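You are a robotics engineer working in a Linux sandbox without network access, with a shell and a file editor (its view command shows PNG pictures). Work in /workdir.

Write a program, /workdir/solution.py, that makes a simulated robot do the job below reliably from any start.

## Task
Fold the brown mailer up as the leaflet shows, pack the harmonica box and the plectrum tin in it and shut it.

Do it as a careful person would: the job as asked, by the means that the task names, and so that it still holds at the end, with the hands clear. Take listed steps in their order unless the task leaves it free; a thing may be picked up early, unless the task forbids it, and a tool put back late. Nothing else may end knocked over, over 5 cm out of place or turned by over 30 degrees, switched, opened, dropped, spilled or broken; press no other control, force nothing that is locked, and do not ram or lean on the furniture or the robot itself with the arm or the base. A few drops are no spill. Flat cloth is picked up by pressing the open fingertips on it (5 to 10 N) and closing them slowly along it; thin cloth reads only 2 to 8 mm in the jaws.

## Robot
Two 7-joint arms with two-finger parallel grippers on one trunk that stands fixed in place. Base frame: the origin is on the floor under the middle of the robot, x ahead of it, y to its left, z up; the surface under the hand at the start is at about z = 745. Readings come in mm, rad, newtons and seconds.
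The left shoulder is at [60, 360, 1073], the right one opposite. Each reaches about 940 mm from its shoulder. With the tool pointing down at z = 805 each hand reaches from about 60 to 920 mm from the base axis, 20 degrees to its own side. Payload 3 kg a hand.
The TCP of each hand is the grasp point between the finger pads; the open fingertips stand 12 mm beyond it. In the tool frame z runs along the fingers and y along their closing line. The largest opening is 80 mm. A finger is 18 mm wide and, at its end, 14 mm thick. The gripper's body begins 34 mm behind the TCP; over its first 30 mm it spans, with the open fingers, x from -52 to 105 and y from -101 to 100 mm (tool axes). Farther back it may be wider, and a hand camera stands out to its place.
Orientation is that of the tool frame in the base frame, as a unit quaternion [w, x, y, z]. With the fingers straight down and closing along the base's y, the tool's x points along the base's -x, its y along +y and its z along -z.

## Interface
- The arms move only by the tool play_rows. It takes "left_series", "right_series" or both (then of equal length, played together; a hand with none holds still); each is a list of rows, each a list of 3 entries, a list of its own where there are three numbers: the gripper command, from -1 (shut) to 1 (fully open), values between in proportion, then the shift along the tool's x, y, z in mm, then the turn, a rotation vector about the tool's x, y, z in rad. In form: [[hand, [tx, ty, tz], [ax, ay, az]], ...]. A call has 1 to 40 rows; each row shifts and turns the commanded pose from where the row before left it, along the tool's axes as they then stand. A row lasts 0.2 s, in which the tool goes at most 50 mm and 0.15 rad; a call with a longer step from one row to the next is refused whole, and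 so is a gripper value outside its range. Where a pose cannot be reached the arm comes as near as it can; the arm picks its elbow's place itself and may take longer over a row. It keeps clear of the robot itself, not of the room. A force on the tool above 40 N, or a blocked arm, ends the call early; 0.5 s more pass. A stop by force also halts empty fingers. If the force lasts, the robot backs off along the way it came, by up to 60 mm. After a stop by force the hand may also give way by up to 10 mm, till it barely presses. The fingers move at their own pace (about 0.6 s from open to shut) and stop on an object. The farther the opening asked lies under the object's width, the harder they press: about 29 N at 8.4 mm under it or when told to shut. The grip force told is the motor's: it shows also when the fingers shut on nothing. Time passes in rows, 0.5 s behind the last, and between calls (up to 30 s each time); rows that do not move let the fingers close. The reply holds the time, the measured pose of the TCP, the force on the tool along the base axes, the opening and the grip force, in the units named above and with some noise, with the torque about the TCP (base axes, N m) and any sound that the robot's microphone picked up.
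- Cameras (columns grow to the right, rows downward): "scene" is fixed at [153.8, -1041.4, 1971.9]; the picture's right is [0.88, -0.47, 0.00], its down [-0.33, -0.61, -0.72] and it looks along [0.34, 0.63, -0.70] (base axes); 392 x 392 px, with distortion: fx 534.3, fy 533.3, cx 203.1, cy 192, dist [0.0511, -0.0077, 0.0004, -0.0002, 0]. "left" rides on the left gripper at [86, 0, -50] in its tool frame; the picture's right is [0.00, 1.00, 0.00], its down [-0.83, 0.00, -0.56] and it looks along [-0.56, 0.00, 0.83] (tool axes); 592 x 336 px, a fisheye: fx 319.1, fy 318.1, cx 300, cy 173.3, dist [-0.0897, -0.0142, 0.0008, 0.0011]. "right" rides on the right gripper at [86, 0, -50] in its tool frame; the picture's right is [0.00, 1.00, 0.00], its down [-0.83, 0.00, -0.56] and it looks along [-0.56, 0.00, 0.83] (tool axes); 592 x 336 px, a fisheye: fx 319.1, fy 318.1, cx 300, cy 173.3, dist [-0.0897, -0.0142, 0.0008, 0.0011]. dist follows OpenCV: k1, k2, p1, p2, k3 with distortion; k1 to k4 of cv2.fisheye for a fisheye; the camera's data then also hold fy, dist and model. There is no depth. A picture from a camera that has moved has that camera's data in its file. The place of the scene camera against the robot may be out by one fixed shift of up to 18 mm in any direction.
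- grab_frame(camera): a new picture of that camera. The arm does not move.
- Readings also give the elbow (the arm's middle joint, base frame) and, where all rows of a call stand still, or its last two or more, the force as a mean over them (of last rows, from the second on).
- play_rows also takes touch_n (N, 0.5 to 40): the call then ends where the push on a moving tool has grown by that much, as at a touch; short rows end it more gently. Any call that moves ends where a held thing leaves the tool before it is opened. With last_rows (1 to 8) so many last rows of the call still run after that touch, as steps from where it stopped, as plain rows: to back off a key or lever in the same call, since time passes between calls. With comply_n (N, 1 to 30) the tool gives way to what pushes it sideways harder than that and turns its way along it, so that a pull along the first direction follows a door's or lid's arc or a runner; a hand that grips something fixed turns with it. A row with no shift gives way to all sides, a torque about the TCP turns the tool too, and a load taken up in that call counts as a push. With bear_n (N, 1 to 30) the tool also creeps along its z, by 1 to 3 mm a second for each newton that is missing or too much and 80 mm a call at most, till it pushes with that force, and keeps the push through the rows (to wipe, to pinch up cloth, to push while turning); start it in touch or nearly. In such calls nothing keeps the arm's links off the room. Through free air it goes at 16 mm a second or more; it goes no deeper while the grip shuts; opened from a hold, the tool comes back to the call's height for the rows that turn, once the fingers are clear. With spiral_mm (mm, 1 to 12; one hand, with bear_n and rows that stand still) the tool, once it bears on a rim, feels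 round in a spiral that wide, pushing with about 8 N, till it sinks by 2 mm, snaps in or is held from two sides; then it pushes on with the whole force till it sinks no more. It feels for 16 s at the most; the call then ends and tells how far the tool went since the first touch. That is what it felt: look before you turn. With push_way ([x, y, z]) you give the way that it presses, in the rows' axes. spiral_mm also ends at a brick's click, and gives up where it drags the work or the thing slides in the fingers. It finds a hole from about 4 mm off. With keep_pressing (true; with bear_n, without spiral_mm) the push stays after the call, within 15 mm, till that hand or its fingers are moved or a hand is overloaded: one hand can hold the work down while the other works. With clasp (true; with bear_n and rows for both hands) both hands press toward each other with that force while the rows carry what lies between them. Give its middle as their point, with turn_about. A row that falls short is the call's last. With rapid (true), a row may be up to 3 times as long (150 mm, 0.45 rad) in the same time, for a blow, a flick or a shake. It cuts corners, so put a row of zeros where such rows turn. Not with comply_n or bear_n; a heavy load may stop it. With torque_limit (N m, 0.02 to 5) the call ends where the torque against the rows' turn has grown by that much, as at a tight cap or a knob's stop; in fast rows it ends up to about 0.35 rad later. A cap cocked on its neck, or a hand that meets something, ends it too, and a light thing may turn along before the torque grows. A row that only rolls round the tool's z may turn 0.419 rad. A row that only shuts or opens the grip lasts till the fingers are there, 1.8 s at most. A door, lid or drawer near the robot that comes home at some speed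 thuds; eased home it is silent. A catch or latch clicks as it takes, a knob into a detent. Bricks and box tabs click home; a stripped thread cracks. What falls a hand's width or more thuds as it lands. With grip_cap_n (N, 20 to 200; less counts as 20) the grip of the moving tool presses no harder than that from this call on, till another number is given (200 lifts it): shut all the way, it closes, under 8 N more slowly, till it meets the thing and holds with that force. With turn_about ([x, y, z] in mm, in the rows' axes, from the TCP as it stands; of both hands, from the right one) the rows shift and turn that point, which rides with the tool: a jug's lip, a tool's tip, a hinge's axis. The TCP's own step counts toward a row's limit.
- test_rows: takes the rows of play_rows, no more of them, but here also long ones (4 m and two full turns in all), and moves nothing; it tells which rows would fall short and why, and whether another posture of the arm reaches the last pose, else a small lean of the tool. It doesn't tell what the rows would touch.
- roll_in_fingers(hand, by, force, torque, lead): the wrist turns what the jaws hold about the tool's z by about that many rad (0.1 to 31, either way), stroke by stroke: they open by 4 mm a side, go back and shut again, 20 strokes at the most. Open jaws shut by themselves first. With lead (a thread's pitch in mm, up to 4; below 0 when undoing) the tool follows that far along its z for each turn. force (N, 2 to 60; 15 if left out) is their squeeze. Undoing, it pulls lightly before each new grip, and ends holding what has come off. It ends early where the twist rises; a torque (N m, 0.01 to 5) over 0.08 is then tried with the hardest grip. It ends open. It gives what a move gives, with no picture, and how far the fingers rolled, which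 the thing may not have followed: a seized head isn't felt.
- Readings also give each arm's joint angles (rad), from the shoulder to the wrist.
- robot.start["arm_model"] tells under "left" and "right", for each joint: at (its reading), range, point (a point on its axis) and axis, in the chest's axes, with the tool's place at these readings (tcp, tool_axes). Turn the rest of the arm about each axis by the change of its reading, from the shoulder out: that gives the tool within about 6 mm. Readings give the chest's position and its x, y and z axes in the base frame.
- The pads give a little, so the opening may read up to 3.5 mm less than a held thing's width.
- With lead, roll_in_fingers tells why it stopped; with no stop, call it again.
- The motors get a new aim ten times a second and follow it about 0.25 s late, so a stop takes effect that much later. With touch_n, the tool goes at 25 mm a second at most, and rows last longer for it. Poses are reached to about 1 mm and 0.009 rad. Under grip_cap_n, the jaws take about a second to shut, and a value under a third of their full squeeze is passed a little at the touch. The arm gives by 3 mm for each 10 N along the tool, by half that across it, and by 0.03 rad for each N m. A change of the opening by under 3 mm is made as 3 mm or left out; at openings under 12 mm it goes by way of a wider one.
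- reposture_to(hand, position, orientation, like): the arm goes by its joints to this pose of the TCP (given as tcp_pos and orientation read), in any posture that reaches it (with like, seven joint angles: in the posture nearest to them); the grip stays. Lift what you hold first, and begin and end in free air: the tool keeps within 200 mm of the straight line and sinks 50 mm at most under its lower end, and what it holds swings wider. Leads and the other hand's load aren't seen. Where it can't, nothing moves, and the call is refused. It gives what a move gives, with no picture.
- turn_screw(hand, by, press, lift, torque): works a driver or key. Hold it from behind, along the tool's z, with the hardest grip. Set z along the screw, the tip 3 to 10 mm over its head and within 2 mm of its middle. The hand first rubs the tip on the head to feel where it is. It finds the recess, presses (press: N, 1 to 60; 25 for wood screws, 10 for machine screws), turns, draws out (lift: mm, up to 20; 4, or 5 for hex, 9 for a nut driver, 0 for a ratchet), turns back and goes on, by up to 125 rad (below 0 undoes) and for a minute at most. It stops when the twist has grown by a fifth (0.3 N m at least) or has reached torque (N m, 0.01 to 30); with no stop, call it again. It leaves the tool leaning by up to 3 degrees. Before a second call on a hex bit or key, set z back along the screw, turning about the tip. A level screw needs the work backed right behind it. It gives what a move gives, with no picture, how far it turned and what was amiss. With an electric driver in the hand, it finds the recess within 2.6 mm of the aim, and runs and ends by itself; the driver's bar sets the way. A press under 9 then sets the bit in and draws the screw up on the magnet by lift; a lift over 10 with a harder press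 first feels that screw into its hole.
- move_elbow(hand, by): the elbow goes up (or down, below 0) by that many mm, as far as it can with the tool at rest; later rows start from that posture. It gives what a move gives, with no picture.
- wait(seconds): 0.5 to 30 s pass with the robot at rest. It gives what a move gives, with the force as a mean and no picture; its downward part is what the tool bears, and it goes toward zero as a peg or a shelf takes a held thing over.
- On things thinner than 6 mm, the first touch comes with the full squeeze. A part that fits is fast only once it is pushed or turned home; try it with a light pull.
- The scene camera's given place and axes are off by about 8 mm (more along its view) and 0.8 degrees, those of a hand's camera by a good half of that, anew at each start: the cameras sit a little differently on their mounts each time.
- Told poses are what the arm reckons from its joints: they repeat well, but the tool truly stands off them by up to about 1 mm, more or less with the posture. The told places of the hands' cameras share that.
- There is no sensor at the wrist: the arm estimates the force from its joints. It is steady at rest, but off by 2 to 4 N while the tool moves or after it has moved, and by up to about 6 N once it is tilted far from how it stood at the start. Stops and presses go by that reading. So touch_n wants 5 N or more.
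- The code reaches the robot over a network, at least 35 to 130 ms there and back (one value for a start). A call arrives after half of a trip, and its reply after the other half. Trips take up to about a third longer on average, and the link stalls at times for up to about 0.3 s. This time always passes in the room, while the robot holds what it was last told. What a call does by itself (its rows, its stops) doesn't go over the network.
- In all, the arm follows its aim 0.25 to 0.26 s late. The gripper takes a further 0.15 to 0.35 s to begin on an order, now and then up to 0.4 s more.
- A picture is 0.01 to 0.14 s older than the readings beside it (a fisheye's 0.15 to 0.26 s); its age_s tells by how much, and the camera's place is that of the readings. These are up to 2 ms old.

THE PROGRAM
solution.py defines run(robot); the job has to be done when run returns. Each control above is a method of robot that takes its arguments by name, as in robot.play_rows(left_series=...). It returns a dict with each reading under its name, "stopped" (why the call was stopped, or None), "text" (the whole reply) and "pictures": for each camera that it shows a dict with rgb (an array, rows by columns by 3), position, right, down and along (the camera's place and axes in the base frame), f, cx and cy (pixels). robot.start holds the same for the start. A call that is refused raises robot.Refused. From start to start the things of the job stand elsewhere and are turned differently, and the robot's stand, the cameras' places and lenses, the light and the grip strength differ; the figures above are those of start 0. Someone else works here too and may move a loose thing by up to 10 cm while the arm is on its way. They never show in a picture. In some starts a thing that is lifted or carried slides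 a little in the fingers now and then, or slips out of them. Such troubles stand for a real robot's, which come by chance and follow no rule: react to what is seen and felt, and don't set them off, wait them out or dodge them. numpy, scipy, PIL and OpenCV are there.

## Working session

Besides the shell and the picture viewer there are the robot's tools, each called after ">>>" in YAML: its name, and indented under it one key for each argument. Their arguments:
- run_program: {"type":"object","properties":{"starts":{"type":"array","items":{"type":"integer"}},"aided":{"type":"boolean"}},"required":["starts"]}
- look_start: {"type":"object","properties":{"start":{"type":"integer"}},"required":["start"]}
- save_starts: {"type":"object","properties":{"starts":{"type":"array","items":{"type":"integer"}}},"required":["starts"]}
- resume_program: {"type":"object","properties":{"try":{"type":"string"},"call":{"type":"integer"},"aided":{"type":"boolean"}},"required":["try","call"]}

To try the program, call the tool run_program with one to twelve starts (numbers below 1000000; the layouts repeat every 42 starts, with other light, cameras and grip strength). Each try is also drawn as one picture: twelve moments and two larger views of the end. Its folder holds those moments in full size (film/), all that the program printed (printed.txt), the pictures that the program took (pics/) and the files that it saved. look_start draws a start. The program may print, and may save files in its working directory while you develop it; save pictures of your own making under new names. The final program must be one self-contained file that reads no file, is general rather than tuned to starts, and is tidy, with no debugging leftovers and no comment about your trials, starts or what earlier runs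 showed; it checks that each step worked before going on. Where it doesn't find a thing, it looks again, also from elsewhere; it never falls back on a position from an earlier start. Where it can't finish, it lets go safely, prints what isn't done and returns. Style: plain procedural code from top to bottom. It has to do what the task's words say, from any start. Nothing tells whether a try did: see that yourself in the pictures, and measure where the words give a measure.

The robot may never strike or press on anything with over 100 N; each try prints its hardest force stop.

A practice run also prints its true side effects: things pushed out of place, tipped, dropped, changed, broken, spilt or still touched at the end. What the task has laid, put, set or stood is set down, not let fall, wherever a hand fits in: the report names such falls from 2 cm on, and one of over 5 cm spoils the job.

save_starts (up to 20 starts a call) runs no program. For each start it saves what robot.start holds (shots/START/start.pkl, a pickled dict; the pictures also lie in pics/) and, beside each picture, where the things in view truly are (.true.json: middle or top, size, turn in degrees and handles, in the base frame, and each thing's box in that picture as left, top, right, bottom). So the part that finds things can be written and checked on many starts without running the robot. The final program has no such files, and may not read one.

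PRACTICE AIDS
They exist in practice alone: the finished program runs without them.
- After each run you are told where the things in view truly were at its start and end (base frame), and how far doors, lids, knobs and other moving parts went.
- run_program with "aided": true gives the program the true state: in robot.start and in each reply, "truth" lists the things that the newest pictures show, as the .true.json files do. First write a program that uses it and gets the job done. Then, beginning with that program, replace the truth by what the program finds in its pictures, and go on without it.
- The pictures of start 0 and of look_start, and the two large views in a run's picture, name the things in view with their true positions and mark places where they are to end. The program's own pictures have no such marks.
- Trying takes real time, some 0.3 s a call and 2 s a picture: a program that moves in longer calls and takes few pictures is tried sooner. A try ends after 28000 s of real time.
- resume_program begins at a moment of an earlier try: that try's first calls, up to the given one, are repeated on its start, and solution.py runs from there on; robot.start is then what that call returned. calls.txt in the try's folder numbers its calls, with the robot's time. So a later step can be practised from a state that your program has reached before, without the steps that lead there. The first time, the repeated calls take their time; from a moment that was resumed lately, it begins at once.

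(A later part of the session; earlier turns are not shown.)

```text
truly, at the end (base frame, mm): brown mailer middle [479.0, -3.0, 760.0], turned -88.0 degrees; harmonica box middle [688.0, 317.0, 756.0], turned 90.0 degrees; brown mailer inside top [483.0, -3.0, 762.0], turned -88.0 degrees; plectrum tin middle [648.0, -290.0, 754.0], turned 90.0 degrees; brown mailer left wall top middle [476.0, 90.0, 809.0], turned to 94.6 degrees (shut 90.0, open 0.0); brown mailer left inner wall middle [477.0, 82.0, 779.0], turned to 84.8 degrees (shut 90.0, open 0.0); brown mailer left outer wall middle [476.0, 89.0, 778.0], turned to 89.6 degrees (shut 90.0, open 0.0); brown mailer left back ear middle [509.0, 86.0, 777.0], turned to 89.5 degrees (shut 90.0, open 0.0); brown mailer left lid wing middle [518.0, 90.0, 868.0], turned to 96.1 degrees (shut 90.0, open 0.0); brown mailer front wall middle [423.0, -1.0, 791.0], turned to 89.9 degrees (shut 90.0, open 0.0); brown mailer back wall middle [537.0, 3.0, 791.0], turned to 88.4 degrees (shut 90.0, open 0.0); brown mailer lid middle [543.0, 17.0, 876.0], turned to -4.4 degrees (shut 90.0, open 0.0); brown mailer right wall top middle [482.0, -78.0, 836.0], turned to 87.4 degrees (shut 90.0, open 0.0); brown mailer right inner wall middle [482.0, -79.0, 805.0], turned to 91.9 degrees (shut 90.0, open 0.0); brown mailer tuck flap middle [551.0, 30.0, 958.0], turned to 1.0 degrees (shut 90.0, open 0.0); brown mailer right outer wall middle [482.0, -86.0, 805.0], turned to 89.6 degrees (shut 90.0, open 0.0)
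truly, parts that move: brown mailer right inner wall turns from 90 (shut) to 0 (open) degrees: 0 at the start, 0 to 118.9 on the way, 91.9 at the end; brown mailer right wall top turns from 90 (shut) to 0 (open) degrees: 0 at the start, -0.1 to 88.8 on the way, 87.4 at the end; brown mailer right outer wall turns from 90 (shut) to 0 (open) degrees: -0 at the start, -1.7 to 90.4 on the way, 89.6 at the end; brown mailer right front ear turns from 90 (shut) to 0 (open) degrees: -0 at the start, -0 to 152.8 on the way, 89.5 at the end; brown mailer right back ear turns from 90 (shut) to 0 (open) degrees: 0 at the start, -0.8 to 172 on the way, 89.5 at the end; brown mailer left inner wall turns from 90 (shut) to 0 (open) degrees: 0 at the start, -0.5 to 99.7 on the way, 84.8 at the end; brown mailer left back ear turns from 90 (shut) to 0 (open) degrees: 0 at the start, -0.8 to 170.9 on the way, 89.5 at the end; brown mailer left wall top turns from 90 (shut) to 0 (open) degrees: 0 at the start, -0.7 to 99.3 on the way, 94.6 at the end

start 431: the program ran to its end; ended at 259 s after 119 calls; force stops 0; side effects: none; picture: runs/057_start431/film.png
truly, at the start (base frame, mm): brown mailer middle [596.0, 87.0, 746.0], turned 131.0 degrees; harmonica box middle [713.0, 281.0, 756.0], turned -70.0 degrees; brown mailer inside top [593.0, 85.0, 748.0], turned 131.0 degrees; plectrum tin middle [701.0, -198.0, 754.0], turned 138.0 degrees; screw middle [390.0, -595.0, 759.0], turned -90.0 degrees; screw middle [390.0, -555.0, 759.0], turned -90.0 degrees; record head middle [390.0, -515.0, 765.0], turned -90.0 degrees; head cover middle [455.0, -710.0, 762.0], turned -90.0 degrees; head holder middle [390.0, -515.0, 752.0], turned -90.0 degrees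; erase head middle [390.0, -475.0, 765.0], turned -90.0 degrees; cross screwdriver middle [388.0, -760.0, 760.0], turned -90.0 degrees; brown mailer right inner wall middle [472.0, 230.0, 746.0], turned to 0.0 degrees (shut 90.0, open 0.0); brown mailer right front ear middle [589.0, 227.0, 746.0], turned to -0.0 degrees (shut 90.0, open 0.0); brown mailer right wall top middle [494.0, 204.0, 746.0], turned to 0.0 degrees (shut 90.0, open 0.0); playback head middle [390.0, -435.0, 765.0], turned -90.0 degrees; brown mailer right outer wall middle [517.0, 178.0, 746.0], turned to -0.0 degrees (shut 90.0, open 0.0)
truly, at the end (base frame, mm): brown mailer middle [485.0, 42.0, 771.0], turned -86.0 degrees; harmonica box middle [713.0, 281.0, 756.0], turned -70.0 degrees; brown mailer inside top [489.0, 42.0, 770.0], turned -86.0 degrees; plectrum tin middle [652.0, -265.0, 754.0], turned -90.0 degrees; brown mailer right front ear middle [416.0, -73.0, 810.0], turned to 0.5 degrees (shut 90.0, open 0.0); brown mailer left front ear middle [400.0, 146.0, 810.0], turned to 0.0 degrees (shut 90.0, open 0.0); brown mailer right inner wall middle [499.0, -147.0, 771.0], turned to 0.0 degrees (shut 90.0, open 0.0); brown mailer left inner wall middle [472.0, 230.0, 771.0], turned to 0.0 degrees (shut 90.0, open 0.0); brown mailer right wall top middle [496.0, -113.0, 771.0], turned to 0.1 degrees (shut 90.0, open 0.0); brown mailer left wall top middle [474.0, 196.0, 771.0], turned to 0.0 degrees (shut 90.0, open 0.0); brown mailer right outer wall middle [494.0, -78.0, 771.0], turned to 0.3 degrees (shut 90.0, open 0.0); brown mailer left outer wall middle [476.0, 162.0, 771.0], turned to 0.3 degrees (shut 90.0, open 0.0); brown mailer front wall middle [407.0, 36.0, 810.0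], turned to 5.2 degrees (shut 90.0, open 0.0); brown mailer right back ear middle [574.0, -62.0, 747.0], turned to 0.6 degrees (shut 90.0, open 0.0); brown mailer left back ear middle [558.0, 157.0, 747.0], turned to 0.1 degrees (shut 90.0, open 0.0); reel nut middle [440.0, -355.0, 752.0], turned -90.0 degrees
truly, parts that move: brown mailer right inner wall turns from 90 (shut) to 0 (open) degrees: 0 at the start, 0 to 0 on the way, 0 at the end; brown mailer right front ear turns from 90 (shut) to 0 (open) degrees: -0 at the start, -0 to 0.5 on the way, 0.5 at the end; brown mailer right wall top turns from 90 (shut) to 0 (open) degrees: 0 at the start, 0 to 0.1 on the way, 0.1 at the end; brown mailer right outer wall turns from 90 (shut) to 0 (open) degrees: -0 at the start, -0 to 0.5 on the way, 0.3 at the end; brown mailer right back ear turns from 90 (shut) to 0 (open) degrees: 0 at the start, 0 to 0.7 on the way, 0.6 at the end; brown mailer tuck flap turns from 90 (shut) to 0 (open) degrees: -0 at the start, -0.1 to 1.4 on the way, 1.2 at the end; brown mailer left lid wing turns from 90 (shut) to 0 (open) degrees: 0 at the start, 0 to 0.1 on the way, 0.1 at the end; brown mailer right lid wing turns from 90 (shut) to 0 (open) degrees: 0 at the start, 0 to 0.1 on the way, 0.1 at the end

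start 448: the program ran to its end; ended at 682 s after 305 calls; force stops 0; side effects: none; picture: runs/057_start448/film.png
truly, at the start (base frame, mm): brown mailer middle [600.0, -9.0, 746.0], turned 50.0 degrees; harmonica box middle [674.0, 245.0, 756.0], turned -134.0 degrees; brown mailer inside top [597.0, -6.0, 748.0], turned 50.0 degrees; plectrum tin middle [784.0, -327.0, 754.0], turned 77.0 degrees; brown mailer right lid wing middle [531.0, 180.0, 746.0], turned to 0.0 degrees (shut 90.0, open 0.0); brown mailer lid middle [466.0, 103.0, 746.0], turned to -0.0 degrees (shut 90.0, open 0.0); brown mailer tuck flap middle [403.0, 157.0, 746.0], turned to -0.0 degrees (shut 90.0, open 0.0); brown mailer back wall middle [532.0, 48.0, 746.0], turned to -0.0 degrees (shut 90.0, open 0.0); brown mailer right back ear middle [604.0, 131.0, 746.0], turned to 0.0 degrees (shut 90.0, open 0.0); brown mailer left front ear middle [595.0, -149.0, 746.0], turned to -0.0 degrees (shut 90.0, open 0.0); brown mailer left inner wall middle [478.0, -154.0, 746.0], turned to 0.0 degrees (shut 90.0, open 0.0); brown mailer left wall top middle [500.0, -128.0, 746.0], turned to 0.0 degrees (shut 90.0, open 0.0); brown mailer left outer wall middle [522.0, -101.0, 746.0], turned to -0.0 degrees (shut 90.0, open 0.0); brown mailer left lid wing middle [401.0, 27.0, 746.0], turned to 0.0 degrees (shut 90.0, open 0.0); brown mailer left back ear middle [463.0, -37.0, 746.0], turned to 0.0 degrees (shut 90.0, open 0.0); brown mailer right outer wall middle [677.0, 83.0, 746.0], turned to -0.0 degrees (shut 90.0, open 0.0)
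truly, at the end (base frame, mm): brown mailer right wall top middle [487.0, -85.0, 810.0], turned to 87.2 degrees (shut 90.0, open 0.0); brown mailer left wall top middle [488.0, 85.0, 810.0], turned to 88.3 degrees (shut 90.0, open 0.0); brown mailer right outer wall middle [487.0, -89.0, 778.0], turned to 89.6 degrees (shut 90.0, open 0.0); brown mailer right inner wall middle [487.0, -81.0, 779.0], turned to 92.2 degrees (shut 90.0, open 0.0); brown mailer right lid wing middle [487.0, -76.0, 786.0], turned to 93.4 degrees (shut 90.0, open 0.0); brown mailer left lid wing middle [488.0, 75.0, 786.0], turned to 94.3 degrees (shut 90.0, open 0.0); brown mailer left outer wall middle [488.0, 89.0, 778.0], turned to 89.6 degrees (shut 90.0, open 0.0); brown mailer left inner wall middle [488.0, 81.0, 779.0], turned to 91.1 degrees (shut 90.0, open 0.0); reel nut middle [490.0, -455.0, 752.0], turned -90.0 degrees; brown mailer lid middle [488.0, 0.0, 809.0], turned to 89.6 degrees (shut 90.0, open 0.0); reel table middle [565.0, -470.0, 752.0], turned -90.0 degrees; brown mailer tuck flap middle [434.0, 0.0, 780.0], turned to 90.0 degrees (shut 90.0, open 0.0); brown mailer front wall middle [431.0, 0.0, 778.0], turned to 89.2 degrees (shut 90.0, open 0.0); brown mailer back wall middle [543.0, 0.0, 778.0], turned to 91.1 degrees (shut 90.0, open 0.0); playback head middle [440.0, -535.0, 765.0], turned -90.0 degrees; roller cap middle [510.0, -550.0, 751.0], turned -90.0 degrees
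truly, parts that move: brown mailer right lid wing turns from 90 (shut) to 0 (open) degrees: 0 at the start, 0 to 172 on the way, 93.4 at the end; brown mailer lid turns from 90 (shut) to 0 (open) degrees: -0 at the start, -105.3 to 89.6 on the way, 89.6 at the end; brown mailer tuck flap turns from 90 (shut) to 0 (open) degrees: -0 at the start, -3 to 109.8 on the way, 90 at the end; brown mailer back wall turns from 90 (shut) to 0 (open) degrees: -0 at the start, -4.6 to 134.9 on the way, 91.1 at the end; brown mailer right back ear turns from 90 (shut) to 0 (open) degrees: 0 at the start, -0.7 to 172 on the way, 89.5 at the end; brown mailer left front ear turns from 90 (shut) to 0 (open) degrees: -0 at the start, -0 to 154.1 on the way, 89.5 at the end; brown mailer left inner wall turns from 90 (shut) to 0 (open) degrees: 0 at the start, -0.9 to 108.6 on the way, 91.1 at the end; brown mailer left wall top turns from 90 (shut) to 0 (open) degrees: 0 at the start, -1.2 to 99.3 on the way, 88.3 at the end

start 459: the program ran to its end; ended at 380 s after 168 calls; force stops 0; side effects: band mailer front is still touched; picture: runs/057_start459/film.png
truly, at the start (base frame, mm): brown mailer middle [442.0, -113.0, 746.0], turned -89.0 degrees; harmonica box middle [641.0, 246.0, 756.0], turned 41.0 degrees; brown mailer inside top [446.0, -113.0, 748.0], turned -89.0 degrees; plectrum tin middle [765.0, -233.0, 754.0], turned 1.0 degrees; brown mailer left inner wall middle [438.0, 76.0, 746.0], turned to 0.0 degrees (shut 90.0, open 0.0); brown mailer right inner wall middle [445.0, -302.0, 746.0], turned to 0.0 degrees (shut 90.0, open 0.0); brown mailer right wall top middle [445.0, -268.0, 746.0], turned to 0.0 degrees (shut 90.0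, open 0.0); brown mailer left wall top middle [439.0, 42.0, 746.0], turned to 0.0 degrees (shut 90.0, open 0.0); brown mailer right outer wall middle [444.0, -233.0, 746.0], turned to -0.0 degrees (shut 90.0, open 0.0); brown mailer right back ear middle [530.0, -221.0, 746.0], turned to 0.0 degrees (shut 90.0, open 0.0); brown mailer left back ear middle [526.0, -1.0, 746.0], turned to 0.0 degrees (shut 90.0, open 0.0); brown mailer left outer wall middle [439.0, 7.0, 746.0], turned to -0.0 degrees (shut 90.0, open 0.0); brown mailer right front ear middle [357.0, -224.0, 746.0], turned to -0.0 degrees (shut 90.0, open 0.0); brown mailer right lid wing middle [618.0, -210.0, 746.0], turned to 0.0 degrees (shut 90.0, open 0.0); brown mailer left lid wing middle [614.0, -9.0, 746.0], turned to 0.0 degrees (shut 90.0, open 0.0); reel table middle [465.0, -470.0, 752.0], turned -90.0 degrees
truly, at the end (base frame, mm): brown mailer middle [465.0, -68.0, 747.0], turned -91.0 degrees; harmonica box middle [624.0, 244.0, 756.0], turned -90.0 degrees; brown mailer inside top [469.0, -68.0, 748.0], turned -91.0 degrees; plectrum tin middle [632.0, -353.0, 754.0], turned 88.0 degrees; brown mailer left front ear middle [435.0, 22.0, 776.0], turned to 79.0 degrees (shut 90.0, open 0.0); brown mailer front wall middle [409.0, -67.0, 778.0], turned to 91.4 degrees (shut 90.0, open 0.0); brown mailer left outer wall middle [466.0, 52.0, 747.0], turned to 0.7 degrees (shut 90.0, open 0.0); brown mailer left back ear middle [513.0, 20.0, 784.0], turned to 81.9 degrees (shut 90.0, open 0.0); brown mailer left wall top middle [467.0, 87.0, 747.0], turned to -0.1 degrees (shut 90.0, open 0.0); brown mailer back wall middle [535.0, -69.0, 775.0], turned to 64.1 degrees (shut 90.0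, open 0.0); brown mailer left inner wall middle [467.0, 121.0, 748.0], turned to 0.1 degrees (shut 90.0, open 0.0); brown mailer right wall top middle [463.0, -195.0, 799.0], turned to 39.1 degrees (shut 90.0, open 0.0); brown mailer right front ear middle [433.0, -153.0, 776.0], turned to 87.8 degrees (shut 90.0, open 0.0); brown mailer right inner wall middle [463.0, -166.0, 813.0], turned to 69.9 degrees (shut 90.0, open 0.0); brown mailer right lid wing middle [571.0, -170.0, 853.0], turned to 0.0 degrees (shut 90.0, open 0.0); brown mailer right outer wall middle [463.0, -176.0, 771.0], turned to 51.5 degrees (shut 90.0, open 0.0)
truly, parts that move: brown mailer left inner wall turns from 90 (shut) to 0 (open) degrees: 0 at the start, 0 to 1.6 on the way, 0.1 at the end; brown mailer right inner wall turns from 90 (shut) to 0 (open) degrees: 0 at the start, -0.5 to 119.2 on the way, 69.9 at the end; brown mailer right wall top turns from 90 (shut) to 0 (open) degrees: 0 at the start, -0.7 to 72.5 on the way, 39.1 at the end; brown mailer left wall top turns from 90 (shut) to 0 (open) degrees: 0 at the start, -0.1 to 0.9 on the way, -0.1 at the end; brown mailer right outer wall turns from 90 (shut) to 0 (open) degrees: -0 at the start, -2.4 to 90.4 on the way, 51.5 at the end; brown mailer right back ear turns from 90 (shut) to 0 (open) degrees: 0 at the start, -1 to 170.6 on the way, 89.3 at the end; brown mailer left back ear turns from 90 (shut) to 0 (open) degrees: 0 at the start, -0.9 to 169.2 on the way, 81.9 at the end; brown mailer left outer wall turns from 90 (shut) to 0 (open) degrees: -0 at the start, -2.5 to 14.7 on the way, 0.7 at the end

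start 461: the program ran to its end; ended at 182 s after 91 calls; force stops 0; side effects: none; picture: runs/057_start461/film.png
truly, at the start (base frame, mm): brown mailer middle [454.0, -134.0, 746.0], turned -98.0 degrees; harmonica box middle [606.0, 133.0, 756.0], turned 47.0 degrees; brown mailer inside top [458.0, -134.0, 748.0], turned -98.0 degrees; plectrum tin middle [629.0, -355.0, 754.0], turned 94.0 degrees; brown mailer left inner wall middle [481.0, 54.0, 746.0], turned to 0.0 degrees (shut 90.0, open 0.0); brown mailer left wall top middle [476.0, 20.0, 746.0], turned to 0.0 degrees (shut 90.0, open 0.0); brown mailer left outer wall middle [471.0, -15.0, 746.0], turned to -0.0 degrees (shut 90.0, open 0.0); brown mailer right inner wall middle [428.0, -321.0, 746.0], turned to 0.0 degrees (shut 90.0, open 0.0); brown mailer left back ear middle [555.0, -37.0, 746.0], turned to 0.0 degrees (shut 90.0, open 0.0); brown mailer left front ear middle [384.0, -13.0, 746.0], turned to -0.0 degrees (shut 90.0, open 0.0); brown mailer right wall top middle [433.0, -287.0, 746.0], turned to 0.0 degrees (shut 90.0, open 0.0); brown mailer right outer wall middle [437.0, -252.0, 746.0], turned to -0.0 degrees (shut 90.0, open 0.0); brown mailer right back ear middle [525.0, -255.0, 746.0], turned to 0.0 degrees (shut 90.0, open 0.0); brown mailer right front ear middle [353.0, -230.0, 746.0], turned to -0.0 degrees (shut 90.0, open 0.0); brown mailer left lid wing middle [641.0, -59.0, 746.0], turned to 0.0 degrees (shut 90.0, open 0.0); reel nut middle [390.0, -505.0, 752.0], turned -90.0 degrees
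truly, at the end (base frame, mm): brown mailer middle [461.0, -41.0, 770.0], turned -86.0 degrees; harmonica box middle [624.0, 190.0, 756.0], turned -90.0 degrees; brown mailer inside top [465.0, -40.0, 770.0], turned -86.0 degrees; plectrum tin middle [629.0, -355.0, 754.0], turned 94.0 degrees; brown mailer right front ear middle [392.0, -155.0, 811.0], turned to 0.0 degrees (shut 90.0, open 0.0); brown mailer left front ear middle [378.0, 64.0, 811.0], turned to 0.0 degrees (shut 90.0, open 0.0); brown mailer right inner wall middle [473.0, -229.0, 771.0], turned to -0.0 degrees (shut 90.0, open 0.0); brown mailer left inner wall middle [449.0, 148.0, 771.0], turned to -0.0 degrees (shut 90.0, open 0.0); brown mailer right wall top middle [471.0, -195.0, 771.0], turned to -0.0 degrees (shut 90.0, open 0.0); brown mailer left wall top middle [451.0, 114.0, 771.0], turned to 0.0 degrees (shut 90.0, open 0.0); brown mailer right outer wall middle [469.0, -160.0, 771.0], turned to 0.1 degrees (shut 90.0, open 0.0); brown mailer left outer wall middle [453.0, 79.0, 771.0], turned to 0.3 degrees (shut 90.0, open 0.0); brown mailer front wall middle [384.0, -46.0, 811.0], turned to 9.1 degrees (shut 90.0, open 0.0); brown mailer right back ear middle [549.0, -145.0, 747.0], turned to 0.4 degrees (shut 90.0, open 0.0); brown mailer left back ear middle [535.0, 74.0, 747.0], turned to -0.1 degrees (shut 90.0, open 0.0); brown mailer back wall middle [544.0, -35.0, 747.0], turned to 24.6 degrees (shut 90.0, open 0.0)
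truly, parts that move: brown mailer left inner wall turns from 90 (shut) to 0 (open) degrees: 0 at the start, 0 to 0 on the way, -0 at the end; brown mailer left wall top turns from 90 (shut) to 0 (open) degrees: 0 at the start, 0 to 0 on the way, 0 at the end; brown mailer left outer wall turns from 90 (shut) to 0 (open) degrees: -0 at the start, -0 to 0.3 on the way, 0.3 at the end; brown mailer right inner wall turns from 90 (shut) to 0 (open) degrees: 0 at the start, 0 to 0 on the way, -0 at the end; brown mailer left back ear turns from 90 (shut) to 0 (open) degrees: 0 at the start, -0.1 to 0.9 on the way, -0.1 at the end; brown mailer left front ear turns from 90 (shut) to 0 (open) degrees: -0 at the start, -0 to -0 on the way, 0 at the end; brown mailer right wall top turns from 90 (shut) to 0 (open) degrees: 0 at the start, 0 to 0 on the way, -0 at the end; brown mailer right outer wall turns from 90 (shut) to 0 (open) degrees: -0 at the start, -0 to 0.1 on the way, 0.1 at the end
```

```bash
cd /workdir; for d in runs/057_*; do echo "== $d"; grep -h "FAILED\|CRASH\|DONE\|Trouble\|LOST\| < " $d/log.txt | cut -c1-200; done
```

```text
== runs/057_start420
Trouble with the front: the front wall is not in the jaws
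244 559s FAILED the right wing does not stay folded M11,-1,11 y0 t7
fold:962 < fold_lid_flaps:1437 < run:1594
== runs/057_start421
Trouble with the front: the front wall is not in the jaws
Trouble with the front: the front wall is not in the jaws
184 403s FAILED the tabs of the right inner wall do not click home |l F-3,1,8 w3.0 > B=67 lbe=82 ro=52 rt=40 ri=70
latch_inner_wall:1224 < fold_side_wall:1232 < fold_side_walls:1425 < run:1594
== runs/057_start424
DONE
== runs/057_start425
Trouble with the front: the front wall is not in the jaws
Trouble with the front: the front wall is not in the jaws
229 526s FAILED the right wing does not stay folded M15,0,14 y0 t9
fold:962 < fold_lid_flaps:1437 < run:1594
== runs/057_start426
      seen LOST 0.40 -6.5,14.1,-0.9 L -54/0; tip 0/90
      seen LOST 0.38 -6.5,14.1,-0.9 L -54/0; tip 0/90
      seen LOST 0.38 -6.5,14.1,-0.9 L -54/0; tip 0/90
200 462s FAILED the mailer does not look as it should M6,42,57 y0 t90
look:938 < fold:959 < fold_lid_flaps:1438 < run:1594
== runs/057_start428
Trouble with the front: the front wall is not in the jaws
Trouble with the front: the front wall is not in the jaws
271 609s FAILED the right wing does not stay folded M17,0,14 y0 t9
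fold:962 < fold_lid_flaps:1437 < run:1594
== runs/057_start431
Trouble with the front: the front wall is not in the jaws
Trouble with the front: the front wall is not in the jaws
Trouble with the front: the front wall is not in the jaws
119 258s FAILED the front does not stay folded M1,6,25 y0 t25
fold:962 < fold_end_walls:1401 < run:1594
== runs/057_start448
DONE
== runs/057_start459
168 380s FAILED the tabs of the right inner wall do not click home |l w2.7 > B=64 ro=52 rt=39 ri=70
latch_inner_wall:1224 < fold_side_wall:1232 < fold_side_walls:1425 < run:1594
== runs/057_start461
Trouble with the front: the front wall is not in the jaws
Trouble with the front: the front wall is not in the jaws
Trouble with the front: the front wall is not in the jaws
91 182s FAILED the front does not stay folded M-1,6,24 y0 t25
fold:962 < fold_end_walls:1401 < run:1594
```

```bash
cd /workdir
sed -n '/step 1/,$p' runs/057_start461/log.txt | cut -c1-170 | tail -22; ./rc 057_start461 44 62 | cut -c1-170
```

```text
#### step 1 fold_end_walls from call 6
      item harm 1.1,-0.5,-0.0 true [606.0, 133.0, 756.0] 0
12 22s   pick- harm |l w33.2 M134,-46,0 y-8 t0
13 27s   carry- |l w33.2 M134,-46,0 y-8 t0
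16 32s park- harm M134,-46,0 y-8 t0
      blank [ 453. -133.  -98.] -0.9,-1.1,0.2
      push to [353. -30. -90.] (1, 1)
      blank [352. -29. -90.] 0.4,-1.1,0.1
40 83s start_back_wall > B=22
      seen ok 0.08 0.0,-1.6,0.0 tip -1/0
Trouble with the front: the front wall is not in the jaws
56 116s back_off > F=4 M3,6,25 y0 t25
      seen ok 0.08 1.1,-0.7,0.7 F 8/4; tip 22/25
Trouble with the front: the front wall is not in the jaws
72 148s back_off M4,5,25 y0 t25
      seen ok 0.07 0.7,-1.6,0.8 F 8/5; tip 23/25
Trouble with the front: the front wall is not in the jaws
88 179s back_off > F=9 M3,3,24 y1 t25
      seen ok 0.08 0.6,-1.1,0.2 F 11/9; tip 22/25
91 182s FAILED the front does not stay folded M-1,6,24 y0 t25
fold:962 < fold_end_walls:1401 < run:1594
frame [462. -29. 745.] -89.0
46 96s l(-40,100,4)w80 r(40,-127,111)w62 M0,5,24 y-89 t23 B=22
47 98s l(-40,100,4)w80 r(40,-90,52)w59 M0,5,24 y-89 t23 
48 101s l(-40,100,4)w80 r(40,-90,52)w18 M0,5,22 y-89 t21 
49 103s l(-220,38,139)w80 r(40,-90,52)w18 M0,5,22 y-89 t21 
50 105s l(-220,39,140)w80 r(40,-89,53)w10 M0,-1,17 y-90 t16 F=20
51 107s l(-220,39,140)w80 r(40,-90,52)w30 M0,1,23 y-90 t22 F=4
52 109s l(-220,39,140)w80 r(55,-89,92)w30 M3,4,26 y-89 t25 B=24
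53 111s l(-220,39,140)w80 r(100,-88,162)w30 M3,4,26 y-89 t25 
54 112s l(-220,39,140)w80 r(100,-88,162)w30 M3,4,26 y-89 t25 
55 114s l(-235,38,180)w80 r(100,-88,162)w30 M3,4,26 y-89 t25 
56 116s l(-280,38,250)w80 r(100,-88,162)w30 M3,4,26 y-89 t25 
57 119s l(-189,-32,250)w80 r(190,-29,249)w80 M3,4,26 y-89 t25 
62 128s l(-37,99,4)w80 r(45,-127,114)w61 M3,4,26 y-89 t25 
```

```bash
cd /workdir; wc -l p/*.py; cat p/1_base.py
```

```text
  272 p/1_base.py
  299 p/2_sight.py
  337 p/3_layout.py
  385 p/4_fold.py
  178 p/5_pack.py
 1471 total
"""Fold the brown mailer, pack the harmonica box and the plectrum tin in it, and shut it.

Lengths are in mm and angles in degrees. Moves are given in the mailer's frame: the origin lies on
the table under the middle of its floor, X points to its right wall, Y to its lid and Z up. Each
step is written for the right side, where the right hand is the worker and the left the holder;
S.side = -1 mirrors it. A step that fails raises RuntimeError.
"""
import re
from types import SimpleNamespace

import cv2
import numpy as np
from scipy.spatial.transform import Rotation

TABLE = 745.0
HANDS = ("left", "right")
ROW_TIME = 0.2
STIFFNESS = 2.7                                     # N for each mm that a hand is aimed into a thing
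GRIP = 22                                           # N; no grip is harder than that
ELBOW_UP = [0.1, 0.15, 0.1, 2.0, 0.0, 1.0, 0.2]     # the usual posture of an arm
ELBOW_OUT = [-0.8, 0.8, 1.0, 2.3, -0.8, 0.8, 0.7]   # one that keeps the two wrists apart
ELBOW_IN = [-1.4, -0.9, 1.5, 2.4, 1.0, 1.1, -0.5]   # one that lets the hand lean outward near the trunk
FINGERTIPS = (0, 0, 12)                             # points of the tool frame
TCP = (0, 0, 0)
FINGER = 13.2                                       # thickness of a fingertip

S = SimpleNamespace()                               # what is known of the robot and the things


# ---------------------------------------------------------------- geometry

def cos_sin(degrees):
    return np.cos(np.radians(degrees)), np.sin(np.radians(degrees))


def wrap(degrees, period=360):
    return (degrees + period / 2) % period - period / 2


def spin(axis, degrees):
    """Rotation matrix about a unit vector."""
    x, y, z = axis
    cross = np.array([[0, -z, y], [z, 0, -x], [-y, x, 0]], float)
    c, s = cos_sin(degrees)
    return np.eye(3) + s * cross + (1 - c) * cross @ cross


def rx(degrees):
    return spin((1, 0, 0), degrees)


def ry(degrees):
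    return spin((0, 1, 0), degrees)


def rz(degrees):
    return spin((0, 0, 1), degrees)


def aim(azimuth, pitch=0, roll=0):
    """Tool axes with the fingers down and the camera toward the azimuth.

    Pitch leans the hand's body toward the camera, roll along the closing line.
    """
    return rz(azimuth) @ np.diag([1.0, -1, -1]) @ ry(-pitch) @ rx(roll)


DOWN = aim(-90)             # fingers down, closing along X, camera toward the robot


def set_frame(x, y, yaw):
    S.origin, S.yaw, S.axes = np.array([x, y, TABLE]), yaw, rz(yaw)


def local(x, y):
    """A place on the table in the frame of the present step."""
    return (S.axes.T @ (np.array([x, y, TABLE]) - S.origin))[:2] * [S.side, 1]


# ---------------------------------------------------------------- moving the hands

def worker():
    return "right" if S.side > 0 else "left"


def holder():
    return "left" if S.side > 0 else "right"


def at(place, axes, point=FINGERTIPS, jaw=None, speed=None):
    """Waypoint that brings a point of the tool to a place; the jaws open to `jaw` on the way."""
    mirror = np.diag([S.side, 1, 1])
    tcp = S.origin + S.axes @ mirror @ (np.array(place, float) - axes @ point)
    return dict(tcp=tcp, axes=S.axes @ mirror @ axes @ np.diag([1, S.side, 1]), jaw=jaw, speed=speed)


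def by(hand, shift=(0, 0, 0), jaw=None, speed=None):
    """Waypoint at a shift from where the hand is aimed now."""
    now = S.aimed[hand]
    tcp = now["tcp"] + S.axes @ (np.array(shift, float) * [S.side, 1, 1])
    return dict(tcp=tcp, axes=now["axes"], jaw=jaw, speed=speed)


def mirrored(point):
    """The same waypoint for the other hand, on the mailer's other side."""
    mirror = S.axes @ np.diag([-1, 1, 1]) @ S.axes.T
    return dict(point, tcp=S.origin + mirror @ (point["tcp"] - S.origin),
                axes=mirror @ point["axes"] @ np.diag([1, -1, 1]))


def measured(hand):
    axes = Rotation.from_quat(np.roll(S.reading[hand + "_orientation"], -1)).as_matrix()
    return dict(tcp=np.array(S.reading[hand + "_tcp_pos"], float), axes=axes)


def opening(hand):
    return S.reading[hand + "_grip_width"]


def load(hand):
    """How hard the hand presses down."""
    return S.reading[hand + "_wrist_force"][2]


def note(reply):
    S.reading = reply
    S.clicks += str(reply.get("heard")).count("click")


def count_rows(hand, path, speed):
    """How many rows each leg of a path takes."""
    counts, last = [], S.aimed[hand]
    for point in path:
        stride = (point["speed"] or speed) * ROW_TIME
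        shift = np.linalg.norm(point["tcp"] - last["tcp"])
        turn = Rotation.from_matrix(last["axes"].T @ point["axes"]).magnitude()
        counts.append(max(1, int(np.ceil(max(shift / stride, turn / min(0.14, stride / 150)) - 1e-6))))
        last = point
    return counts


def poses_along(hand, path, counts):
    """The pose and the opening at the end of each row."""
    poses, last, jaw = [], S.aimed[hand], S.jaw[hand]
    for point, count in zip(path, counts):
        jaw = jaw if point["jaw"] is None else float(point["jaw"])
        turn = Rotation.from_matrix(last["axes"].T @ point["axes"]).as_rotvec()
        for part in np.arange(1, count + 1) / count:
            poses.append(dict(tcp=last["tcp"] + part * (point["tcp"] - last["tcp"]), jaw=jaw, speed=None,
                              axes=last["axes"] @ Rotation.from_rotvec(turn * part).as_matrix()))
        last = point
    return poses


def plan(paths, speed, rest):
    """Equally many poses for each hand. Paths with equally many waypoints keep in step."""
    counts = {hand: count_rows(hand, path, speed) for hand, path in paths.items()}
    if len(counts) == 2 and len(counts["left"]) == len(counts["right"]):
        counts = dict.fromkeys(HANDS, np.maximum(counts["left"], counts["right"]))
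    poses = {hand: poses_along(hand, path, counts[hand]) for hand, path in paths.items()}
    total = max(map(len, poses.values()), default=0) + rest
    return {hand: row + row[-1:] * (total - len(row)) for hand, row in poses.items()}


def rows_through(hand, poses):
    return [[pose["jaw"] / 40 - 1, (last["axes"].T @ (pose["tcp"] - last["tcp"])).tolist(),
             Rotation.from_matrix(last["axes"].T @ pose["axes"]).as_rotvec().tolist()]
            for last, pose in zip([S.aimed[hand], *poses], poses)]


def play(poses, **options):
    """Play the poses of one or both hands and strike off those reached. Returns why they were cut short, or None."""
    while any(poses.values()):
        series = {hand + "_series": rows_through(hand, poses[hand][:40]) for hand in poses}
        note(S.robot.play_rows(**series, grip_cap_n=GRIP, **options))
        stop = S.reading["stopped"]
        short = [text for key, text in S.reading.items() if "out of reach" in key]
        rows = re.findall(r"\d+", stop or " ".join(short))
        for hand in poses:
            done = min(int(rows[0]) if rows else 40, 40, len(poses[hand]))
            S.aimed[hand] = poses[hand][done - 1]
            S.jaw[hand] = S.aimed[hand]["jaw"]
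            del poses[hand][:done - bool(stop)]
        if stop:
            S.aimed = {hand: measured(hand) for hand in HANDS}
            return stop
        # A call ends with the first row that falls short; one that nearly gets there is good enough.
        if short and any(np.linalg.norm(measured(hand)["tcp"] - S.aimed[hand]["tcp"]) > 15 for hand in poses):
            return "a place is out of reach"
    return None


def move(work=None, hold=None, speed=200, rest=0, may_stop=False, **options):
    """Take the worker and the holder along their waypoints, then stand still for `rest` rows.

    After a jolt that stops them they go on gently, unless a stop is allowed for.
    Returns whether the end was reached.
    """
    poses = plan({hand: [path] if isinstance(path, dict) else path
                  for hand, path in ((worker(), work), (holder(), hold)) if path}, speed, rest)
    held = {holder(): [dict(S.aimed[holder()], jaw=None, speed=8)]} if S.holding and not hold else {}
    for tries_left in (2, 1, 0):
        trouble = play(poses, **options)
        if not trouble:
            return True
        play(plan(held, 8, 1))                          # a stop also lets the holder's press off
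        if may_stop:
            return False
        if not tries_left or play(plan({hand: poses[hand][:1] for hand in poses}, 12, 1)):
            break
    raise RuntimeError("a move was cut short: %s" % trouble)


def move_hand(hand, path, **options):
    return move(**{"work" if hand == worker() else "hold": path}, **options)


def settle(hand):
    """With the hand at rest in free air, drop any offset between its aim and its place."""
    now, aimed = measured(hand), S.aimed[hand]
    if np.linalg.norm(now["tcp"] - aimed["tcp"]) > 1.5:
        aimed["tcp"] = now["tcp"]
    if Rotation.from_matrix(now["axes"].T @ aimed["axes"]).magnitude() > 0.02:
        aimed["axes"] = now["axes"]


def reposture(hand, point, posture):
    """Go to a waypoint in free air and arrive in about that posture."""
    orientation = np.roll(Rotation.from_matrix(point["axes"]).as_quat(), 1)
    try:
        note(S.robot.reposture_to(hand=hand, position=point["tcp"].tolist(),
                                  orientation=orientation.tolist(), like=posture))
        S.aimed[hand] = dict(tcp=point["tcp"], axes=point["axes"])
    except S.robot.Refused:
        move_hand(hand, point, rest=2)
    settle(hand)


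def stand_by(hand, posture=ELBOW_UP):
    """Bring a free hand beside the mailer, in the posture that the next step needs."""
    reposture(hand, at((270 if hand == worker() else -270, 0, 180), DOWN), posture)


def free_card(jaw):
    """Let go of a panel. Thin card can cling to a finger; it comes off when the jaws shut and open again."""
    for width in (14, 0, jaw):
        move(by(worker(), jaw=width), rest=4, may_stop=True)


def bear_down(force):
    """Lower the holder from 7 mm above the card until it presses on it with the force, and stay."""
    hand = holder()
    free = load(hand)
    move(hold=by(hand, (0, 0, -7 - 0.6 * force / STIFFNESS)), speed=10, rest=2)
    for _ in range(3):
        missing = force - (load(hand) - free)
        if abs(missing) < 2.5:
            return
        move(hold=by(hand, (0, 0, -np.clip(missing / STIFFNESS, -3, 3))), speed=8, rest=2)
    if abs(force - (load(hand) - free)) > 6:
        raise RuntimeError("the holding hand does not bear on the mailer")


def begin(robot):
    S.robot, S.reading, S.clicks, S.side = robot, robot.start, 0, 1
    S.aimed = {hand: measured(hand) for hand in HANDS}
    S.jaw = dict.fromkeys(HANDS, 80.0)
    S.green, S.mount = {}, dict.fromkeys(HANDS, np.zeros(6))
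    S.items, S.carried, S.holding = {}, None, False
    set_frame(500, 0, -90)
```

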